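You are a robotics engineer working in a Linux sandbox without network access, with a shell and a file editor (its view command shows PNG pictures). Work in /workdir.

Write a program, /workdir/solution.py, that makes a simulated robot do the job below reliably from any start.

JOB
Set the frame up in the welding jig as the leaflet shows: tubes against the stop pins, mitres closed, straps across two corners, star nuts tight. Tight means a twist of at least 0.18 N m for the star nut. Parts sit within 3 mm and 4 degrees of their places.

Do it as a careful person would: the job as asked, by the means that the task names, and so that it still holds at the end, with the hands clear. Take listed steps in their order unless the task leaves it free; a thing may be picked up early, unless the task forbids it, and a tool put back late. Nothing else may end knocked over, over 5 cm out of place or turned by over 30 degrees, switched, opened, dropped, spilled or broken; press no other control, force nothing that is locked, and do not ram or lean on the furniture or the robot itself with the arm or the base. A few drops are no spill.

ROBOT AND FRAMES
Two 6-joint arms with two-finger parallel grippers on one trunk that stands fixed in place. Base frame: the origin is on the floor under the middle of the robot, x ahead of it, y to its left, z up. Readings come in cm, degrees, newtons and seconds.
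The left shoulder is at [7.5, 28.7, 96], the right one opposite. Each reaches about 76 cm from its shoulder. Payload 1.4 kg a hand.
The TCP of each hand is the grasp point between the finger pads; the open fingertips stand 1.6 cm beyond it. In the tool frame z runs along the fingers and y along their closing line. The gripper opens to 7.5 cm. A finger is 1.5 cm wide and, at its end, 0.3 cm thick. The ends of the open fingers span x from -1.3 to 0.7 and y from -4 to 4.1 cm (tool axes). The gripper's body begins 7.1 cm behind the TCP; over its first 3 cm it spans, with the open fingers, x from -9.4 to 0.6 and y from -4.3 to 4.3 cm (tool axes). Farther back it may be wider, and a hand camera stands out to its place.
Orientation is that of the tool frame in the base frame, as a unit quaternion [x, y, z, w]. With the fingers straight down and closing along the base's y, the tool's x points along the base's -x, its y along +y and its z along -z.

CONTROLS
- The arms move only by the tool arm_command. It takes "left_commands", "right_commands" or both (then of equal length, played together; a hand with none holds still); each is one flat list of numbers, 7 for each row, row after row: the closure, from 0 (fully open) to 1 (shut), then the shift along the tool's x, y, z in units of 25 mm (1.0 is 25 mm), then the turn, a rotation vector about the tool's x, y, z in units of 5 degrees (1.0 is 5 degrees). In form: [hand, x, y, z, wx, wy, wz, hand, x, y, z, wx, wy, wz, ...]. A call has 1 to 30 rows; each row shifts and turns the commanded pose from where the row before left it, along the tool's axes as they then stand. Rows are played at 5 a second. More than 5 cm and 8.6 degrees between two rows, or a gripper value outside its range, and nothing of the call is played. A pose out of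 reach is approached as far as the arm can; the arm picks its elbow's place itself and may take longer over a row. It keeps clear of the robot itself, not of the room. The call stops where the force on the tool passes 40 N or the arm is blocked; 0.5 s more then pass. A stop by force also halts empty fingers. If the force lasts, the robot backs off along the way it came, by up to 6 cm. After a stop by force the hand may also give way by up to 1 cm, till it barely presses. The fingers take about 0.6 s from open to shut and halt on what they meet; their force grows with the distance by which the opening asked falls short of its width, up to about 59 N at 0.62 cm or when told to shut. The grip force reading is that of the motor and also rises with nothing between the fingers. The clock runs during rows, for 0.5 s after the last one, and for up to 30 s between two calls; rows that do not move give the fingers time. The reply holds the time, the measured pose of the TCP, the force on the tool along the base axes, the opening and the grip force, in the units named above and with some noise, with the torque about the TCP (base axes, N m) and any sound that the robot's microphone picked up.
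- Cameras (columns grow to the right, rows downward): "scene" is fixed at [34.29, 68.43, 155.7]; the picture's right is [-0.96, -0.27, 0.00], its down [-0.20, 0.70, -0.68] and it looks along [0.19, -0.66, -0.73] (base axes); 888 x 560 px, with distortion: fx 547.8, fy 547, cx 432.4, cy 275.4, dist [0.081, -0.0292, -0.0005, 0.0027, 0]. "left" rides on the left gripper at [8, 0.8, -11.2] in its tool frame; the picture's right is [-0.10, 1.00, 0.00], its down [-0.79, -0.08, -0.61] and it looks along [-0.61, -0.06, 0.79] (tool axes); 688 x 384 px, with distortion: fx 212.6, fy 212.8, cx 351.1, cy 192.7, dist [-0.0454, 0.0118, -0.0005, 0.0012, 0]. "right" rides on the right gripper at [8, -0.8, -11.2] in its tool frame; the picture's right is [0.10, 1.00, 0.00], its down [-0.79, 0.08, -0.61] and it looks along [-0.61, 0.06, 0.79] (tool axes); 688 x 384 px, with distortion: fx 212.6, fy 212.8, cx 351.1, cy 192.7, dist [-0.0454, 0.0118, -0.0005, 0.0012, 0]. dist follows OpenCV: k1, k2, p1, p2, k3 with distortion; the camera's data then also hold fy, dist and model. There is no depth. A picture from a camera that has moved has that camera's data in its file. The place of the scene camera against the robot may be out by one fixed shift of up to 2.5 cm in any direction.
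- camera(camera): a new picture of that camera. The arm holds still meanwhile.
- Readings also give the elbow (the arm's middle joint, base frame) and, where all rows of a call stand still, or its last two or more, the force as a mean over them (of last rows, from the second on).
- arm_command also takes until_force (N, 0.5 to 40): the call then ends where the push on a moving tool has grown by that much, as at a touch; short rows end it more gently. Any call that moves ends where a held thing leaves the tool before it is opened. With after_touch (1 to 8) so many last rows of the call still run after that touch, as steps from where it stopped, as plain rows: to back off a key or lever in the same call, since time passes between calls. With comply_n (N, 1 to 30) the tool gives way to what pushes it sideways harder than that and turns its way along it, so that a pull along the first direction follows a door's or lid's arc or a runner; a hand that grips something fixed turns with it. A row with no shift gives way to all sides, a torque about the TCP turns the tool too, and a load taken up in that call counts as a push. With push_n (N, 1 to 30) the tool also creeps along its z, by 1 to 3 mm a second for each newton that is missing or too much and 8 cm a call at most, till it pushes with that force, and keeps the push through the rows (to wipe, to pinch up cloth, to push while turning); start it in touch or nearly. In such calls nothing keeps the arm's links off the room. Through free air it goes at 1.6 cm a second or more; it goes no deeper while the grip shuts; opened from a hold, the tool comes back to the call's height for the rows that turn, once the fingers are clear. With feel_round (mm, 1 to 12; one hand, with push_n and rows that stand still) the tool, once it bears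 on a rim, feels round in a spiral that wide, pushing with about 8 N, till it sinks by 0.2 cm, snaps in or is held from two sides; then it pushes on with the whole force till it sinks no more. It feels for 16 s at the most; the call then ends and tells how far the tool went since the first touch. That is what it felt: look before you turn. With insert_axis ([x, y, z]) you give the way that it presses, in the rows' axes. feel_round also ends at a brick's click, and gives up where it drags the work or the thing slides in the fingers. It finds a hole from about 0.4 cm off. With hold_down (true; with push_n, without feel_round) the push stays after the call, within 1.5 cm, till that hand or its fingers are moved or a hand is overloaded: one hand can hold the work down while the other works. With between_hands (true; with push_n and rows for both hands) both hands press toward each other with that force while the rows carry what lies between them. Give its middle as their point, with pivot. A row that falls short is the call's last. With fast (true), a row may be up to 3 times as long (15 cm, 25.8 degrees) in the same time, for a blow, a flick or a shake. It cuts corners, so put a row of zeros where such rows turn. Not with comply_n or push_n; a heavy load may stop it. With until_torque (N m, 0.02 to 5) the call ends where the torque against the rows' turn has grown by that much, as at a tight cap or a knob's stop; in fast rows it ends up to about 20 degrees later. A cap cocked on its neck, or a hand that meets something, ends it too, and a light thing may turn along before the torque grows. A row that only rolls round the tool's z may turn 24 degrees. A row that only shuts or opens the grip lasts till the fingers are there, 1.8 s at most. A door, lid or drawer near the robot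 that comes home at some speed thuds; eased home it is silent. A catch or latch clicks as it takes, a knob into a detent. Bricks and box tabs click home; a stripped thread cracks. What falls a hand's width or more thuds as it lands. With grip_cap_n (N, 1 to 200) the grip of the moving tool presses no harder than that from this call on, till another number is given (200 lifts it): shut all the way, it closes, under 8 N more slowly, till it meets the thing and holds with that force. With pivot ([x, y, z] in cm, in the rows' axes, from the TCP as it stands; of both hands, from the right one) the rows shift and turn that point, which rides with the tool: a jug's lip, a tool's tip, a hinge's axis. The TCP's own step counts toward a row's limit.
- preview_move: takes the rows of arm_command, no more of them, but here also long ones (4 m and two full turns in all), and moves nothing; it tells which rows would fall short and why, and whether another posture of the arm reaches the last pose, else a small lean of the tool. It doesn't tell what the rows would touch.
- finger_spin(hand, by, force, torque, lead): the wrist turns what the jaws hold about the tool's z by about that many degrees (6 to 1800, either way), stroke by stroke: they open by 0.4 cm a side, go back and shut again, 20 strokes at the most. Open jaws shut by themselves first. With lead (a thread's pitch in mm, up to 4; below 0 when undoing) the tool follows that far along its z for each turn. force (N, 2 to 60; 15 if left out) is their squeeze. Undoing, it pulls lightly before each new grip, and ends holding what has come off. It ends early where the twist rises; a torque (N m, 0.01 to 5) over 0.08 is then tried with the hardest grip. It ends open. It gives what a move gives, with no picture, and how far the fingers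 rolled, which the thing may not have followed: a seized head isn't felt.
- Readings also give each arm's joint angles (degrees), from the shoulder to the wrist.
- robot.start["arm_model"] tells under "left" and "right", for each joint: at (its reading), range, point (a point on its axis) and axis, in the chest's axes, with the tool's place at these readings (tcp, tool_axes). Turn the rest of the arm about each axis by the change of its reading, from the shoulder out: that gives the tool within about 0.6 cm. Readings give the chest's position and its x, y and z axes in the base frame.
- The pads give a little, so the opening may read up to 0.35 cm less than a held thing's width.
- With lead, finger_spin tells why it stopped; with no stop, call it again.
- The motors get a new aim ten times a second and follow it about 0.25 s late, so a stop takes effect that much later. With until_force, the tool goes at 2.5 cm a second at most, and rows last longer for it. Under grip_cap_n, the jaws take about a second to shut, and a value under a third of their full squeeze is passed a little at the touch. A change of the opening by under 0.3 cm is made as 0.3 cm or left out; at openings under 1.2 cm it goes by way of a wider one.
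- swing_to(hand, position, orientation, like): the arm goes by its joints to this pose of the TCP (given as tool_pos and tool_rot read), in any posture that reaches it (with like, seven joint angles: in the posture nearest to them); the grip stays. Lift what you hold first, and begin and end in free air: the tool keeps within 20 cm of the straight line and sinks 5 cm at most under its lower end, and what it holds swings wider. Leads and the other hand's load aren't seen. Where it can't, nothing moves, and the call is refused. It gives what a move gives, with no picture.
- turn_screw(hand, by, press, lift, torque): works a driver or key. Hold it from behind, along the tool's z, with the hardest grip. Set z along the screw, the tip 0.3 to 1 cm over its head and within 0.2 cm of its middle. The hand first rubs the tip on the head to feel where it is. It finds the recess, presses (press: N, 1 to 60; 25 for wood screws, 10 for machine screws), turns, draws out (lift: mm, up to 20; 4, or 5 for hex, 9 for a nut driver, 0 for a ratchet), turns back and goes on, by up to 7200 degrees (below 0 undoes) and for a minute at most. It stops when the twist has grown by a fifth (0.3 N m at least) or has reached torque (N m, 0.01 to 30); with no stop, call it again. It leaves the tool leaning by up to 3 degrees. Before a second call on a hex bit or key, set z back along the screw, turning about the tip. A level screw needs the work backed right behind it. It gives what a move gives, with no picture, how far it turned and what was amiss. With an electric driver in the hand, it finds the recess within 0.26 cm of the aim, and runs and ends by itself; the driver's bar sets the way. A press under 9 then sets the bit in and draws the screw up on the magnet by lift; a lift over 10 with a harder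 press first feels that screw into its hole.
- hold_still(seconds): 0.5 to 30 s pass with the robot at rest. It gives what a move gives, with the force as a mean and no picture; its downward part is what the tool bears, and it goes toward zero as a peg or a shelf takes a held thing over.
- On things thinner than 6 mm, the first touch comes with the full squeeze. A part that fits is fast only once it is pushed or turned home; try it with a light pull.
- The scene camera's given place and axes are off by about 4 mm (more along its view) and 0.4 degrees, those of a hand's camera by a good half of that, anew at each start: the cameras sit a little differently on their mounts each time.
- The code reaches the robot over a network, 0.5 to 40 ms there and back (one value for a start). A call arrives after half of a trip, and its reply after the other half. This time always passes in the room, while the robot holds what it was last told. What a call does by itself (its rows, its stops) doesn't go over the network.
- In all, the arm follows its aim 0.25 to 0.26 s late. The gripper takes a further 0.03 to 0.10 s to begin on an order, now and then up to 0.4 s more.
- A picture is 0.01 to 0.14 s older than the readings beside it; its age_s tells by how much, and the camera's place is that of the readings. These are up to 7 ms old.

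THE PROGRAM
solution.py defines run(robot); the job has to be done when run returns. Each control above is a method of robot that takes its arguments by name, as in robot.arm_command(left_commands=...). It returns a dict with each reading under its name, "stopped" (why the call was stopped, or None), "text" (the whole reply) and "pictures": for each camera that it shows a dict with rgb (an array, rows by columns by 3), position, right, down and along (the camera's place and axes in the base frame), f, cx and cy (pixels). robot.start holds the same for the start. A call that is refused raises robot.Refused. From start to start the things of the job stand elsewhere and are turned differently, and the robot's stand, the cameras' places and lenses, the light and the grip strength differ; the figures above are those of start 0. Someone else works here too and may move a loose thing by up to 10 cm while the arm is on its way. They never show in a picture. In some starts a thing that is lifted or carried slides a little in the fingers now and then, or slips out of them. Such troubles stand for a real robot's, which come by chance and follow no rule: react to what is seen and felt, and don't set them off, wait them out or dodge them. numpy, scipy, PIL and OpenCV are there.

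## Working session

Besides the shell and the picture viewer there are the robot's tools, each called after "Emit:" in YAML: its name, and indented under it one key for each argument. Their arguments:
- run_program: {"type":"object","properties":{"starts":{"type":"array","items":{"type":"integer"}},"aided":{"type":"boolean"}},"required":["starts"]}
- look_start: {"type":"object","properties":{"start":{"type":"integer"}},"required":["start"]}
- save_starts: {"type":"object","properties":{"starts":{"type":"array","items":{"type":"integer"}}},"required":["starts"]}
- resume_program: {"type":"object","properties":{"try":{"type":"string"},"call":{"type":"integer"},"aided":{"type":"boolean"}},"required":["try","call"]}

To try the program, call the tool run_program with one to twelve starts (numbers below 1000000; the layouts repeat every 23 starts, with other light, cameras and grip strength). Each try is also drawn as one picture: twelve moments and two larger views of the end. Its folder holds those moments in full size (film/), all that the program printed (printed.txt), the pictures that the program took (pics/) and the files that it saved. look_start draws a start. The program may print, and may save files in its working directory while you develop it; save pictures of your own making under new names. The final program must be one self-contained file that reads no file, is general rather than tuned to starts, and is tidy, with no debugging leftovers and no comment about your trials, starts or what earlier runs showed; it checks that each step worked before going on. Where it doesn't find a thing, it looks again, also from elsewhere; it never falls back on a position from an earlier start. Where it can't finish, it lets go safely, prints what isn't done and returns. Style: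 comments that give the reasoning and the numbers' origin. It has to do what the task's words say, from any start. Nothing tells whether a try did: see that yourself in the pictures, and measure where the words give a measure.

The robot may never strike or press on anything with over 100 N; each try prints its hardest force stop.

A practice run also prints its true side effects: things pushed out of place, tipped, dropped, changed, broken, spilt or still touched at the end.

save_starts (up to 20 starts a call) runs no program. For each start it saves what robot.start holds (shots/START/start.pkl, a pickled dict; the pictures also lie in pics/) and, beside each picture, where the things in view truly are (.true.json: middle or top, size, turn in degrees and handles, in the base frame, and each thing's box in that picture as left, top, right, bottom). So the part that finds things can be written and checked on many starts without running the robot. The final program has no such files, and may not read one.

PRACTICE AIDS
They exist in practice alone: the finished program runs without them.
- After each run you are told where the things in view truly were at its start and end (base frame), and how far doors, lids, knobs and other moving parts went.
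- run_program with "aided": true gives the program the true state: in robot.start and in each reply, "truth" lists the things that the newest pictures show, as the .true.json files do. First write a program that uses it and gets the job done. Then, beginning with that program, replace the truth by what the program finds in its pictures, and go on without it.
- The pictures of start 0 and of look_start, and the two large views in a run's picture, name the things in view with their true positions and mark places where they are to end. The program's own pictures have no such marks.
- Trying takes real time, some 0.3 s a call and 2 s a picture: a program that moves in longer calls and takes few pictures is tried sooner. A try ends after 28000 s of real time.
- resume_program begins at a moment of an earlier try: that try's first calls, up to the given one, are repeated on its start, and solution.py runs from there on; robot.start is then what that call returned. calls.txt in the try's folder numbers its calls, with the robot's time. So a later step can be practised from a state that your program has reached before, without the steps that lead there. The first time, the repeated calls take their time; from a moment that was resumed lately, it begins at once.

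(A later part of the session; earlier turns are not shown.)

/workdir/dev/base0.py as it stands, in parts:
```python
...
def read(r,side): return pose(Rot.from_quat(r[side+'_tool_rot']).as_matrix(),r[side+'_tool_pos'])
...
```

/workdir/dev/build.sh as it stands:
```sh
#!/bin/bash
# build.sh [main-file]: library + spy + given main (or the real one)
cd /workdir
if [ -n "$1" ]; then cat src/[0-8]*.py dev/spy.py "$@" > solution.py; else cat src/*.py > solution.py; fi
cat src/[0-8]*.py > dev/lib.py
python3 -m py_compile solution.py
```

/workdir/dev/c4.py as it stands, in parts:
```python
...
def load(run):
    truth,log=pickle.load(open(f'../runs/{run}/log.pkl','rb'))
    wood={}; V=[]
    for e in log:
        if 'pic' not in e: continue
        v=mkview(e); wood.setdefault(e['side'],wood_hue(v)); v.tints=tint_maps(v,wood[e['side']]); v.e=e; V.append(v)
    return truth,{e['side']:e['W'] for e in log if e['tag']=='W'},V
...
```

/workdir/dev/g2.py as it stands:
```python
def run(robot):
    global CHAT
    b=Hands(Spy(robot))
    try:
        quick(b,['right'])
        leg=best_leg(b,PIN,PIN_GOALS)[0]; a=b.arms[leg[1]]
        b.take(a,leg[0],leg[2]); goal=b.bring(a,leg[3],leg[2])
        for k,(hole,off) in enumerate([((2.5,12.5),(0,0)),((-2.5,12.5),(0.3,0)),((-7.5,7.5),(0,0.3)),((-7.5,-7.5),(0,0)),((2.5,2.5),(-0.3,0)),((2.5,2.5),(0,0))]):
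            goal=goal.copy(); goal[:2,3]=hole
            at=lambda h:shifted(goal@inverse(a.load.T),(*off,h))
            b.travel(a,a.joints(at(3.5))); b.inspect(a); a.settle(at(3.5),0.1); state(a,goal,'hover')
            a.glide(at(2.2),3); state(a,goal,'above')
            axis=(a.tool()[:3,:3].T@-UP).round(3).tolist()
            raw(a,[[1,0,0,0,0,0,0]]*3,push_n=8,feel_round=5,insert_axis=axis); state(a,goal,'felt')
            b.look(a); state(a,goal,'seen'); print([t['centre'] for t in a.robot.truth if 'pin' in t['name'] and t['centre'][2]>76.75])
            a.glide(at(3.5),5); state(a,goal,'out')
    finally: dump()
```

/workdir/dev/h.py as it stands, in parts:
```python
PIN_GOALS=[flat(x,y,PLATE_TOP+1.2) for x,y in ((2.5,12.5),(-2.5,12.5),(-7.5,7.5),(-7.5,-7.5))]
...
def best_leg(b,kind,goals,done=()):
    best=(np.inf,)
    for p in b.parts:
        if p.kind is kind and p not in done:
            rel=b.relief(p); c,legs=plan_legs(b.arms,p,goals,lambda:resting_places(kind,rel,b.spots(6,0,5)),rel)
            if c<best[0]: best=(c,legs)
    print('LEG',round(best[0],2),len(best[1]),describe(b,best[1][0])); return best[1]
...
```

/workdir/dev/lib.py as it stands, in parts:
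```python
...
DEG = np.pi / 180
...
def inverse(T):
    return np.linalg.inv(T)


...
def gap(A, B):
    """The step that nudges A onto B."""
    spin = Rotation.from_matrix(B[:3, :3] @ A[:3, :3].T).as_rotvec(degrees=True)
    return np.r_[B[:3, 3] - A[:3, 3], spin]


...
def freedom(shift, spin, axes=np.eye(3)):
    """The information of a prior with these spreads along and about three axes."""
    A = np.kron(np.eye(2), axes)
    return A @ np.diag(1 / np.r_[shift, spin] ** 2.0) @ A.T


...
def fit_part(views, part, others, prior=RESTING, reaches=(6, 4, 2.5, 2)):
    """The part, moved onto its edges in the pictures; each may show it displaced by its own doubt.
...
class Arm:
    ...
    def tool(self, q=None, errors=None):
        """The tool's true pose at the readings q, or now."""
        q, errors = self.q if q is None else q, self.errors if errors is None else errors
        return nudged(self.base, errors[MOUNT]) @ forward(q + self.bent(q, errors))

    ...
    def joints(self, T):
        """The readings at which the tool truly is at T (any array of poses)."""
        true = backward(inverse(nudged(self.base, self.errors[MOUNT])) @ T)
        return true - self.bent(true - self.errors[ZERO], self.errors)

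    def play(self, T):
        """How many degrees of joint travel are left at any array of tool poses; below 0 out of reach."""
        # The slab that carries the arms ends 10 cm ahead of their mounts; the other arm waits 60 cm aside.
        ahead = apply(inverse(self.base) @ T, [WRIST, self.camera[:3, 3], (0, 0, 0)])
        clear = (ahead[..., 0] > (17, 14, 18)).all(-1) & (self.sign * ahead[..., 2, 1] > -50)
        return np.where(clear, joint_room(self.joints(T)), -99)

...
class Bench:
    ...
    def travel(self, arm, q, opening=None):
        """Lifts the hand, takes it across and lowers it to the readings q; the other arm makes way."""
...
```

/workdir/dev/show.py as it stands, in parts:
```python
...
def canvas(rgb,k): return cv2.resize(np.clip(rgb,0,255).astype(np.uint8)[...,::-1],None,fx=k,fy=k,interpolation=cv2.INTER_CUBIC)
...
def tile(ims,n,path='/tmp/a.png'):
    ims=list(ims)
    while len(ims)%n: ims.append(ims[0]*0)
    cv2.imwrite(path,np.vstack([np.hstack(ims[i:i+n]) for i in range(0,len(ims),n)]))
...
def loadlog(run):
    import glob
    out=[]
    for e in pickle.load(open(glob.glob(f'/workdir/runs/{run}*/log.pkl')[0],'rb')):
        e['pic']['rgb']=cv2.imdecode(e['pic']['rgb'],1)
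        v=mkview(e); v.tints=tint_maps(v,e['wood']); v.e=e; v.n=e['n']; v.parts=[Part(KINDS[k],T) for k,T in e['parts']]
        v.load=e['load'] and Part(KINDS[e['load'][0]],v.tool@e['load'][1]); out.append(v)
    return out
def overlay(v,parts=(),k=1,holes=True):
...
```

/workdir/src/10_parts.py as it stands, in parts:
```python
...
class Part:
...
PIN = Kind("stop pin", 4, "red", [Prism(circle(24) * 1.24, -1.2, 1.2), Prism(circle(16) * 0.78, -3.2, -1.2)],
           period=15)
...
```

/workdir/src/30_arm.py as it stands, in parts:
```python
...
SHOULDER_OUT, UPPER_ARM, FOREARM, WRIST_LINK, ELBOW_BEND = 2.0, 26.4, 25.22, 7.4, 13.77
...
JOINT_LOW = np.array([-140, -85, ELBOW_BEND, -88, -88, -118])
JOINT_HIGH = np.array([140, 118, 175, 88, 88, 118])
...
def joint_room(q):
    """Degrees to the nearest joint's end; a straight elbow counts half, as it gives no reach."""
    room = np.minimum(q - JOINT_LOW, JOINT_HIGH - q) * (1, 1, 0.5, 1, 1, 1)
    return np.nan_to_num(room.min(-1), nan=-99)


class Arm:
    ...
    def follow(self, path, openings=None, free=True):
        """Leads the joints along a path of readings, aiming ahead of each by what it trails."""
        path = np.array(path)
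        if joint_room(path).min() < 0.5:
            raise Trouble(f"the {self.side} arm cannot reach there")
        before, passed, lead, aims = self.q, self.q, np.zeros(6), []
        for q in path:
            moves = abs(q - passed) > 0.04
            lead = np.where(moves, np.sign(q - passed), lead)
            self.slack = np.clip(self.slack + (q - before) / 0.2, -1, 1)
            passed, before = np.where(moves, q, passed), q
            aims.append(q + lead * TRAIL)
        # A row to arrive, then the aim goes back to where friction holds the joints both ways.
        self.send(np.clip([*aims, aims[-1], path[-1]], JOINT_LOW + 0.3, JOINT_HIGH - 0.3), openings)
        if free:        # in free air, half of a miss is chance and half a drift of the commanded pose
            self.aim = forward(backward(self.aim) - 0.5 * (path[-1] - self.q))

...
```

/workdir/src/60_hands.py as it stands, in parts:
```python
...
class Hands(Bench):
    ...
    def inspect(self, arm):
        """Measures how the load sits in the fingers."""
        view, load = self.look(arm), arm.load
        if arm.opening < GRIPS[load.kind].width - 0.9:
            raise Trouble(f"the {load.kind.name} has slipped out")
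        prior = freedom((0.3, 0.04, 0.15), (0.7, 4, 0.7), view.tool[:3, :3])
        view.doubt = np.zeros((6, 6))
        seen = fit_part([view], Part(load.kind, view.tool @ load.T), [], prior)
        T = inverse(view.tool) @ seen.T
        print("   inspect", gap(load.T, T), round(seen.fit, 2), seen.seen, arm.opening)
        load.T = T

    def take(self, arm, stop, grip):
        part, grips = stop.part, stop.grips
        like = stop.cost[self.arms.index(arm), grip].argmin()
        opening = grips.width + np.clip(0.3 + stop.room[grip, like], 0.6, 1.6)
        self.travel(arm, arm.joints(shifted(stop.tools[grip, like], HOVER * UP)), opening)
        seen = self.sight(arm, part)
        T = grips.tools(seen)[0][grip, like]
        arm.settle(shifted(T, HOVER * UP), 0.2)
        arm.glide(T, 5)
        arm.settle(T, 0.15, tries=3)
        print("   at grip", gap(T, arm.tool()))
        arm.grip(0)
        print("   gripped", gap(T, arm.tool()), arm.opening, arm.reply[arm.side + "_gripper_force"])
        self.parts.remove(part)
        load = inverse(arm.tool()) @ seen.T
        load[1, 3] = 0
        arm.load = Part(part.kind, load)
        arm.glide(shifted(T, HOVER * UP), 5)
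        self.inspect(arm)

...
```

Emit:
run_program:
  starts: [11]
  aided: true

```text
start 11: the program crashed; ended at 86 s after 35 calls; force stops 0; side effects: none; picture: runs/020_start11/film.png
truly, at the start (base frame, cm): red stop pin middle [59.4, 9.4, 76.2], turned 171.0 degrees; red stop pin middle [62.9, 0.2, 76.2], turned -164.0 degrees; red stop pin middle [48.5, -5.7, 76.7], turned -90.0 degrees; red stop pin middle [58.2, -7.8, 76.2], turned -78.0 degrees; long mitred tube middle [59.6, 54.1, 75.0], turned 155.0 degrees; long mitred tube middle [45.4, 52.0, 75.0], turned -92.0 degrees; short mitred tube middle [30.9, 61.6, 75.0], turned 170.0 degrees; short mitred tube middle [35.6, 48.6, 75.0], turned -62.0 degrees; corner strap middle [30.0, 8.2, 74.5], turned 27.0 degrees; corner strap middle [40.9, 0.0, 74.5], turned -99.0 degrees; star nut middle [28.9, -6.3, 75.0], turned -148.0 degrees; star nut middle [42.0, -10.7, 75.0], turned 4.0 degrees; large gear wheel middle [42.5, -67.2, 74.8], turned -90.0 degrees; long gear shaft middle [51.5, -67.8, 78.3], turned -90.0 degrees
truly, at the end (base frame, cm): red stop pin middle [59.4, 9.4, 76.2], turned 171.0 degrees; red stop pin middle [62.9, 0.2, 76.2], turned -164.0 degrees; red stop pin middle [48.5, -5.7, 76.7], turned -90.0 degrees; red stop pin middle [58.2, -7.8, 76.2], turned -78.0 degrees; long mitred tube middle [59.6, 54.1, 75.0], turned 155.0 degrees; long mitred tube middle [45.4, 52.0, 75.0], turned -92.0 degrees; short mitred tube middle [30.9, 61.6, 75.0], turned 170.0 degrees; short mitred tube middle [35.6, 48.6, 75.0], turned -62.0 degrees; corner strap middle [30.0, 8.2, 74.5], turned 27.0 degrees; corner strap middle [40.9, 0.0, 74.5], turned -99.0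 degrees; star nut middle [28.9, -6.3, 75.0], turned -148.0 degrees; star nut middle [42.0, -10.7, 75.0], turned 4.0 degrees; stop pin holder middle [48.5, -3.1, 75.2], turned -90.0 degrees; large gear wheel middle [42.5, -67.2, 74.8], turned -90.0 degrees; long gear shaft middle [51.5, -67.8, 78.3], turned -90.0 degrees; large gear wheel middle [42.5, -76.7, 74.8], turned -90.0 degrees
LEG 1.05 1 L stop pin p-10 t0 [  7.51 -31.18   3.7 ] lean9 j8 r2.2 [ 2.5 12.5  3.8] lean10 j28 r2.2
   sight stop pin [-0.06 -0.22  0.   -0.02 -0.09 -3.94] 0.34637156302656313 0.89 50
Traceback (most recent call last):
  File "solution.py", line 1386, in run
    b.take(a,leg[0],leg[2]); goal=b.bring(a,leg[3],leg[2])
    ~~~~~~^^^^^^^^^^^^^^^^^
  File "solution.py", line 1293, in take
    arm.settle(shifted(T, HOVER * UP), 0.2)
    ~~~~~~~~~~^^^^^^^^^^^^^^^^^^^^^^^^^^^^^
  File "solution.py", line 927, in settle
    self.follow([self.joints(T)])
    ~~~~~~~~~~~^^^^^^^^^^^^^^^^^^
  File "solution.py", line 1343, in _spy_follow
    q0=self.q; r=_follow(self,path,*a,**k); miss=self.q-path[-1]
                 ~~~~~~~^^^^^^^^^^^^^^^^^^
  File "solution.py", line 885, in follow
    raise Trouble(f"the {self.side} arm cannot reach there")
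<run_path>.Trouble: the left arm cannot reach there
```

```bash
cd /workdir; cat $(ls -d runs/* | tail -1)/printed.txt
```

```text
LEG 1.05 1 L stop pin p-10 t0 [  7.51 -31.18   3.7 ] lean9 j8 r2.2 [ 2.5 12.5  3.8] lean10 j28 r2.2
   sight stop pin [-0.06 -0.22  0.   -0.02 -0.09 -3.94] 0.34637156302656313 0.89 50
Traceback (most recent call last):
  File "solution.py", line 1386, in run
    b.take(a,leg[0],leg[2]); goal=b.bring(a,leg[3],leg[2])
    ~~~~~~^^^^^^^^^^^^^^^^^
  File "solution.py", line 1293, in take
    arm.settle(shifted(T, HOVER * UP), 0.2)
    ~~~~~~~~~~^^^^^^^^^^^^^^^^^^^^^^^^^^^^^
  File "solution.py", line 927, in settle
    self.follow([self.joints(T)])
    ~~~~~~~~~~~^^^^^^^^^^^^^^^^^^
  File "solution.py", line 1343, in _spy_follow
    q0=self.q; r=_follow(self,path,*a,**k); miss=self.q-path[-1]
                 ~~~~~~~^^^^^^^^^^^^^^^^^^
  File "solution.py", line 885, in follow
    raise Trouble(f"the {self.side} arm cannot reach there")
<run_path>.Trouble: the left arm cannot reach there
```

```bash
cd /workdir; python3 - <<'E'
p='src/30_arm.py'; s=open(p).read()
s=s.replace('''    """Degrees to the nearest joint's end; a straight elbow counts half, as it gives no reach."""
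    room = np.minimum(q - JOINT_LOW, JOINT_HIGH - q) * (1, 1, 0.5, 1, 1, 1)
    return np.nan_to_num(room.min(-1), nan=-99)
''','''    """Degrees to the nearest joint's end; each cm of reach left in the elbow counts as 3 degrees."""
    reach = (UPPER_ARM + FOREARM) * (1 - np.cos((q[..., 2] - ELBOW_BEND) / 2 * DEG))
    return np.nan_to_num(np.minimum(np.minimum(q - JOINT_LOW, JOINT_HIGH - q).min(-1), 3 * reach), nan=-99)
''')
s=s.replace("if joint_room(path).min() < 0.5:","if joint_room(path).min() < 0.2:")
open(p,'w').write(s)
E
dev/build.sh dev/h.py dev/g2.py
```

```text
(no output)
```

Emit:
run_program:
  starts: [11]
  aided: true

```text
start 11: the program crashed; ended at 90 s after 41 calls; force stops 0; side effects: wj stop is still touched; picture: runs/021_start11/film.png
truly, at the start (base frame, cm): red stop pin middle [59.4, 9.4, 76.2], turned 171.0 degrees; red stop pin middle [62.9, 0.2, 76.2], turned -164.0 degrees; red stop pin middle [48.5, -5.7, 76.7], turned -90.0 degrees; red stop pin middle [58.2, -7.8, 76.2], turned -78.0 degrees; long mitred tube middle [59.6, 54.1, 75.0], turned 155.0 degrees; long mitred tube middle [45.4, 52.0, 75.0], turned -92.0 degrees; short mitred tube middle [30.9, 61.6, 75.0], turned 170.0 degrees; short mitred tube middle [35.6, 48.6, 75.0], turned -62.0 degrees; corner strap middle [30.0, 8.2, 74.5], turned 27.0 degrees; corner strap middle [40.9, 0.0, 74.5], turned -99.0 degrees; star nut middle [28.9, -6.3, 75.0], turned -148.0 degrees; star nut middle [42.0, -10.7, 75.0], turned 4.0 degrees; large gear wheel middle [42.5, -67.2, 74.8], turned -90.0 degrees; long gear shaft middle [51.5, -67.8, 78.3], turned -90.0 degrees
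truly, at the end (base frame, cm): red stop pin middle [59.4, 9.4, 76.2], turned 171.0 degrees; red stop pin middle [33.4, 18.1, 79.9], turned -41.0 degrees; red stop pin middle [58.2, -7.8, 76.2], turned -78.0 degrees; long mitred tube middle [59.6, 54.1, 75.0], turned 155.0 degrees; long mitred tube middle [45.4, 52.0, 75.0], turned -92.0 degrees; short mitred tube middle [30.9, 61.6, 75.0], turned 170.0 degrees; short mitred tube middle [35.6, 48.6, 75.0], turned -62.0 degrees; corner strap middle [30.0, 8.2, 74.5], turned 27.0 degrees; corner strap middle [40.9, 0.0, 74.5], turned -99.0 degrees; star nut middle [28.9, -6.3, 75.0], turned -148.0 degrees; star nut middle [42.0, -10.7, 75.0], turned 4.0 degrees; stop pin holder middle [48.5, -3.1, 75.2], turned -90.0 degrees
LEG 1.12 1 R stop pin p-20 t0 [  7.52 -31.13   3.63] lean20 j16 r2.2 [-7.5 -7.5  3.8] lean20 j9 r2.2
   sight stop pin [ 0.04 -0.07  0.    0.04  0.07 -3.09] 0.006522730784432884 0.85 49
   at grip [-0.02  0.09 -0.13 -0.21  0.16  0.  ]
   gripped [ 0.02  0.02 -0.14 -0.22  0.18 -0.11] 2.4 51.9
   inspect [ 0.24  0.   -0.04 -0.01 -4.19  0.  ] 0.74 26 2.4
   inspect [ 0.09 -0.01 -0.1  -0.1  -2.11 -0.05] 0.73 25 2.4
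solution.py:955: RuntimeWarning: invalid value encountered in cast
  return np.rint(np.clip(points[..., :2] + cls.REACH, 0, 2 * cls.REACH) / cls.STEP).astype(np.int32)
Traceback (most recent call last):
  File "solution.py", line 1390, in run
    b.travel(a,a.joints(at(3.5))); b.inspect(a); a.settle(at(3.5),0.1); state(a,goal,'hover')
    ~~~~~~~~^^^^^^^^^^^^^^^^^^^^^
  File "solution.py", line 1166, in travel
    start, end = self.raised(arm, arm.q, extra), self.raised(arm, q, extra)
                                                 ~~~~~~~~~~~^^^^^^^^^^^^^^^
  File "solution.py", line 1154, in raised
    goal = goal + UP * max(CRUISE - self.headroom(arm, q) - (goal - forward(q)[:3, 3])[2], 0)
                                    ~~~~~~~~~~~~~^^^^^^^^
  File "solution.py", line 1147, in headroom
    return (points[..., 2] - np.maximum(self.backdrop[cells[..., 0], cells[..., 1]] - 5, 0)).min(-1)
                                        ~~~~~~~~~~~~~^^^^^^^^^^^^^^^^^^^^^^^^^^^^^^
IndexError: index -2147483648 is out of bounds for axis 0 with size 501
```

```bash
cd /workdir; cat $(ls -d runs/* | tail -1)/printed.txt
```

```text
LEG 1.12 1 R stop pin p-20 t0 [  7.52 -31.13   3.63] lean20 j16 r2.2 [-7.5 -7.5  3.8] lean20 j9 r2.2
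   sight stop pin [ 0.04 -0.07  0.    0.04  0.07 -3.09] 0.006522730784432884 0.85 49
   at grip [-0.02  0.09 -0.13 -0.21  0.16  0.  ]
   gripped [ 0.02  0.02 -0.14 -0.22  0.18 -0.11] 2.4 51.9
   inspect [ 0.24  0.   -0.04 -0.01 -4.19  0.  ] 0.74 26 2.4
   inspect [ 0.09 -0.01 -0.1  -0.1  -2.11 -0.05] 0.73 25 2.4
solution.py:955: RuntimeWarning: invalid value encountered in cast
  return np.rint(np.clip(points[..., :2] + cls.REACH, 0, 2 * cls.REACH) / cls.STEP).astype(np.int32)
Traceback (most recent call last):
  File "solution.py", line 1390, in run
    b.travel(a,a.joints(at(3.5))); b.inspect(a); a.settle(at(3.5),0.1); state(a,goal,'hover')
    ~~~~~~~~^^^^^^^^^^^^^^^^^^^^^
  File "solution.py", line 1166, in travel
    start, end = self.raised(arm, arm.q, extra), self.raised(arm, q, extra)
                                                 ~~~~~~~~~~~^^^^^^^^^^^^^^^
  File "solution.py", line 1154, in raised
    goal = goal + UP * max(CRUISE - self.headroom(arm, q) - (goal - forward(q)[:3, 3])[2], 0)
                                    ~~~~~~~~~~~~~^^^^^^^^
  File "solution.py", line 1147, in headroom
    return (points[..., 2] - np.maximum(self.backdrop[cells[..., 0], cells[..., 1]] - 5, 0)).min(-1)
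                                        ~~~~~~~~~~~~~^^^^^^^^^^^^^^^^^^^^^^^^^^^^^^
IndexError: index -2147483648 is out of bounds for axis 0 with size 501
```

```bash
cd /workdir/dev; python3 - <<'E'
from show import *
V=loadlog('021_start11')[-3:]
ims=[]
for v in V:
    ims.append(overlay(v,([v.load] if v.load else [])+[p for p in v.parts if p.kind is PIN],6,False)[650:1250,1800:2400])
    print([(t['centre'],t['tilt']) for t in v.e['truth'] if 'red' in t['name']], v.load and np.degrees(np.arccos(v.load.T[2,2])))
for v in V:
    ims.append(canvas(v.rgb*1.5*(0.5+0.5*v.free[...,None]),6)[650:1250,1800:2400])
tile(ims,3)
E
```

```text
[([59.4, 9.4, 76.2], 0), ([62.9, 0.2, 76.2], 0), ([48.5, -5.7, 76.7], 0), ([58.2, -7.8, 76.2], 0), ([59.6, 54.1, 75.0], 0), ([45.4, 52.0, 75.0], 0), ([30.9, 61.6, 75.0], 0), ([35.6, 48.6, 75.0], 0)] None
[([59.4, 9.4, 76.2], 0), ([62.9, 0.2, 76.2], 0), ([48.3, -5.7, 79.5], 1), ([58.2, -7.8, 76.2], 0), ([59.6, 54.1, 75.0], 0), ([45.4, 52.0, 75.0], 0), ([30.9, 61.6, 75.0], 0), ([35.6, 48.6, 75.0], 0)] 1.0139249402528803
[([59.4, 9.4, 76.2], 0), ([62.9, 0.2, 76.2], 0), ([33.4, 18.1, 79.9], 4), ([58.2, -7.8, 76.2], 0), ([59.6, 54.1, 75.0], 0), ([45.4, 52.0, 75.0], 0), ([30.9, 61.6, 75.0], 0), ([35.6, 48.6, 75.0], 0)] 0.563028020816799
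```

View /tmp/a.png

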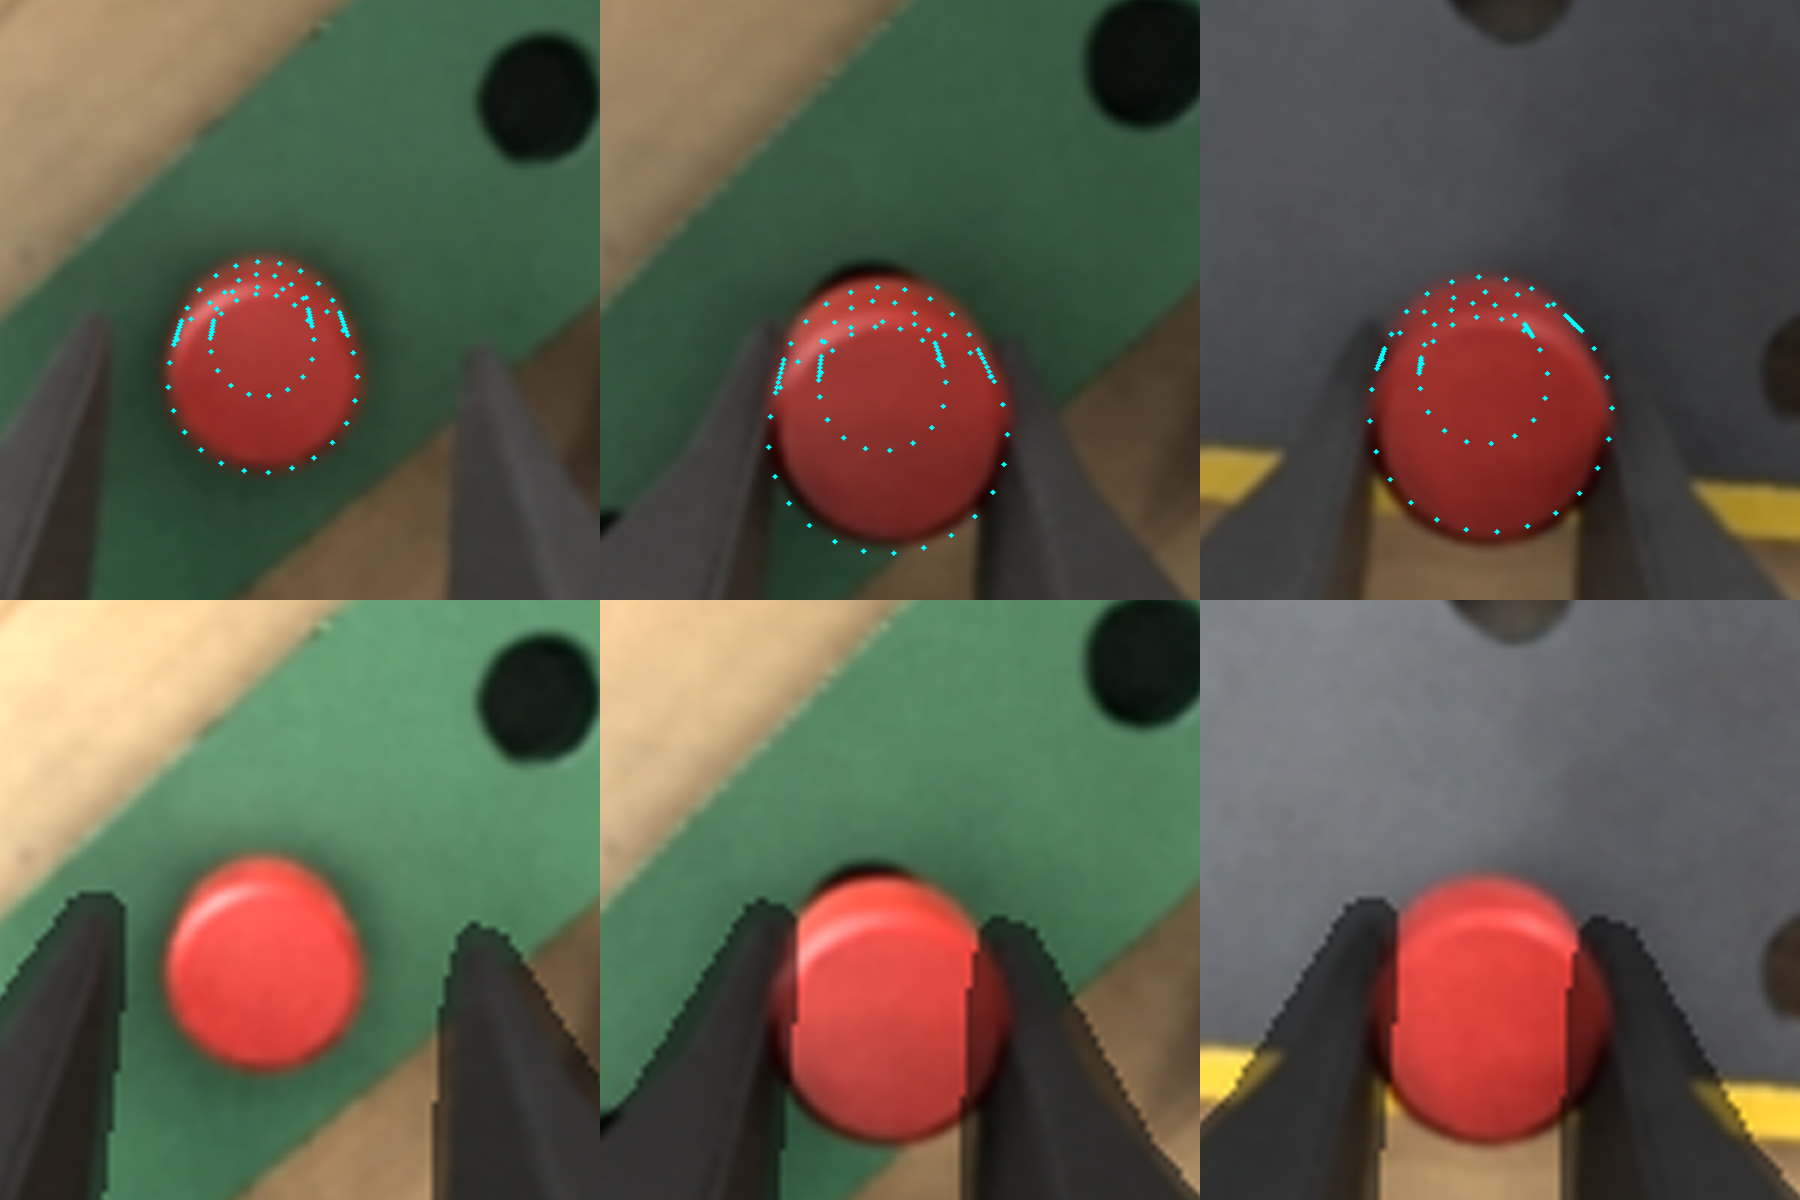

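```bash
cd /workdir; python3 - <<'E'
p='src/60_hands.py'; s=open(p).read()
a=s.index("        prior = freedom((0.3, 0.04"); b=s.index("    def take(")
s=s[:a]+'''        view.doubt, axes = np.zeros((6, 6)), view.tool[:3, :3]
        # One picture tells little of depth and tilt, so these stay as gripped while that explains it.
        gripped = Part(load.kind, view.tool @ load.gripped)
        seen = fit_part([view], gripped, [], freedom((0.1, 0.03, 0.07), (0.4, 0.6, 0.4), axes), (4, 2.5, 2))
        print("   inspect", gap(load.gripped, inverse(view.tool) @ seen.T), round(seen.fit, 2), seen.seen, arm.opening)
        load.T = inverse(view.tool) @ seen.T

'''+s[b:]
s=s.replace('''        arm.load = Part(part.kind, load)
''','''        arm.load = Part(part.kind, load)
        arm.load.gripped = load
''')
open(p,'w').write(s)
p='dev/g2.py'; s=open(p).read()
s=s.replace("        leg=best_leg(b,PIN,PIN_GOALS)[0]","        leg=best_leg(b,PIN,PIN_GOALS[:1])[0]")
s=s.replace("            b.travel(a,a.joints(at(3.5)))","            if not a.play(at(3.5))>1: continue\n            b.travel(a,a.joints(at(3.5)))")
open(p,'w').write(s)
E
dev/build.sh dev/h.py dev/g2.py
```

```text
(no output)
```

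Emit:
run_program:
  starts: [11]
  aided: true

```text
start 11: the program crashed; ended at 91 s after 37 calls; force stops 0; side effects: none; picture: runs/022_start11/film.png
truly, at the start (base frame, cm): red stop pin middle [59.4, 9.4, 76.2], turned 171.0 degrees; red stop pin middle [62.9, 0.2, 76.2], turned -164.0 degrees; red stop pin middle [48.5, -5.7, 76.7], turned -90.0 degrees; red stop pin middle [58.2, -7.8, 76.2], turned -78.0 degrees; long mitred tube middle [59.6, 54.1, 75.0], turned 155.0 degrees; long mitred tube middle [45.4, 52.0, 75.0], turned -92.0 degrees; short mitred tube middle [30.9, 61.6, 75.0], turned 170.0 degrees; short mitred tube middle [35.6, 48.6, 75.0], turned -62.0 degrees; corner strap middle [30.0, 8.2, 74.5], turned 27.0 degrees; corner strap middle [40.9, 0.0, 74.5], turned -99.0 degrees; star nut middle [28.9, -6.3, 75.0], turned -148.0 degrees; star nut middle [42.0, -10.7, 75.0], turned 4.0 degrees; large gear wheel middle [42.5, -67.2, 74.8], turned -90.0 degrees; long gear shaft middle [51.5, -67.8, 78.3], turned -90.0 degrees
truly, at the end (base frame, cm): red stop pin middle [59.4, 9.4, 76.2], turned 171.0 degrees; red stop pin middle [62.9, 0.2, 76.2], turned -164.0 degrees; red stop pin middle [48.5, -5.7, 76.7], turned -90.0 degrees; red stop pin middle [58.2, -7.8, 76.2], turned -78.0 degrees; long mitred tube middle [59.6, 54.1, 75.0], turned 155.0 degrees; long mitred tube middle [45.4, 52.0, 75.0], turned -92.0 degrees; short mitred tube middle [30.9, 61.6, 75.0], turned 170.0 degrees; short mitred tube middle [35.6, 48.6, 75.0], turned -62.0 degrees; corner strap middle [30.0, 8.2, 74.5], turned 27.0 degrees; corner strap middle [40.9, 0.0, 74.5], turned -99.0 degrees; star nut middle [28.9,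 -6.3, 75.0], turned -148.0 degrees; star nut middle [42.0, -10.7, 75.0], turned 4.0 degrees; stop pin holder middle [48.5, -3.1, 75.2], turned -90.0 degrees; large gear wheel middle [42.5, -67.2, 74.8], turned -90.0 degrees; long gear shaft middle [51.5, -67.8, 78.3], turned -90.0 degrees; large gear wheel middle [42.5, -76.7, 74.8], turned -90.0 degrees
LEG 1.17 1 L stop pin p25 t0 [  7.46 -31.18   3.77] lean22 j11 r2.2 [ 2.5 12.5  3.8] lean25 j52 r2.2
   sight stop pin [ 0.08 -0.11  0.    0.    0.06  9.56] 0.06482392777055734 0.74 52
Traceback (most recent call last):
  File "solution.py", line 872, in send
    reply = self.note(self.robot.arm_command(
                      ~~~~~~~~~~~~~~~~~~~~~~^
  File "solution.py", line 1325, in g
    s.n+=1; r=f(**kw); s.reply=r
              ~^^^^^^
Refused: row 1 steps farther than a row can; nothing moved

During handling of the above exception, another exception occurred:

Traceback (most recent call last):
  File "solution.py", line 1387, in run
    b.take(a,leg[0],leg[2]); goal=b.bring(a,leg[3],leg[2])
    ~~~~~~^^^^^^^^^^^^^^^^^
  File "solution.py", line 1293, in take
    arm.settle(shifted(T, HOVER * UP), 0.2)
    ~~~~~~~~~~^^^^^^^^^^^^^^^^^^^^^^^^^^^^^
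  File "solution.py", line 927, in settle
    self.follow([self.joints(T)])
    ~~~~~~~~~~~^^^^^^^^^^^^^^^^^^
  File "solution.py", line 1344, in _spy_follow
    q0=self.q; r=_follow(self,path,*a,**k); miss=self.q-path[-1]
                 ~~~~~~~^^^^^^^^^^^^^^^^^^
  File "solution.py", line 894, in follow
    self.send(np.clip([*aims, aims[-1], path[-1]], JOINT_LOW + 0.3, JOINT_HIGH - 0.3), openings)
    ~~~~~~~~~^^^^^^^^^^^^^^^^^^^^^^^^^^^^^^^^^^^^^^^^^^^^^^^^^^^^^^^^^^^^^^^^^^^^^^^^^^^^^^^^^^^
  File "solution.py", line 876, in send
    raise Trouble(f"the {self.side} arm refused a move: {refusal}")
<run_path>.Trouble: the left arm refused a move: row 1 steps farther than a row can; nothing moved
```

```bash
cd /workdir; cat $(ls -d runs/* | tail -1)/printed.txt
```

```text
LEG 1.17 1 L stop pin p25 t0 [  7.46 -31.18   3.77] lean22 j11 r2.2 [ 2.5 12.5  3.8] lean25 j52 r2.2
   sight stop pin [ 0.08 -0.11  0.    0.    0.06  9.56] 0.06482392777055734 0.74 52
Traceback (most recent call last):
  File "solution.py", line 872, in send
    reply = self.note(self.robot.arm_command(
                      ~~~~~~~~~~~~~~~~~~~~~~^
  File "solution.py", line 1325, in g
    s.n+=1; r=f(**kw); s.reply=r
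              ~^^^^^^
Refused: row 1 steps farther than a row can; nothing moved

During handling of the above exception, another exception occurred:

Traceback (most recent call last):
  File "solution.py", line 1387, in run
    b.take(a,leg[0],leg[2]); goal=b.bring(a,leg[3],leg[2])
    ~~~~~~^^^^^^^^^^^^^^^^^
  File "solution.py", line 1293, in take
    arm.settle(shifted(T, HOVER * UP), 0.2)
    ~~~~~~~~~~^^^^^^^^^^^^^^^^^^^^^^^^^^^^^
  File "solution.py", line 927, in settle
    self.follow([self.joints(T)])
    ~~~~~~~~~~~^^^^^^^^^^^^^^^^^^
  File "solution.py", line 1344, in _spy_follow
    q0=self.q; r=_follow(self,path,*a,**k); miss=self.q-path[-1]
                 ~~~~~~~^^^^^^^^^^^^^^^^^^
  File "solution.py", line 894, in follow
    self.send(np.clip([*aims, aims[-1], path[-1]], JOINT_LOW + 0.3, JOINT_HIGH - 0.3), openings)
    ~~~~~~~~~^^^^^^^^^^^^^^^^^^^^^^^^^^^^^^^^^^^^^^^^^^^^^^^^^^^^^^^^^^^^^^^^^^^^^^^^^^^^^^^^^^^
  File "solution.py", line 876, in send
    raise Trouble(f"the {self.side} arm refused a move: {refusal}")
<run_path>.Trouble: the left arm refused a move: row 1 steps farther than a row can; nothing moved
```

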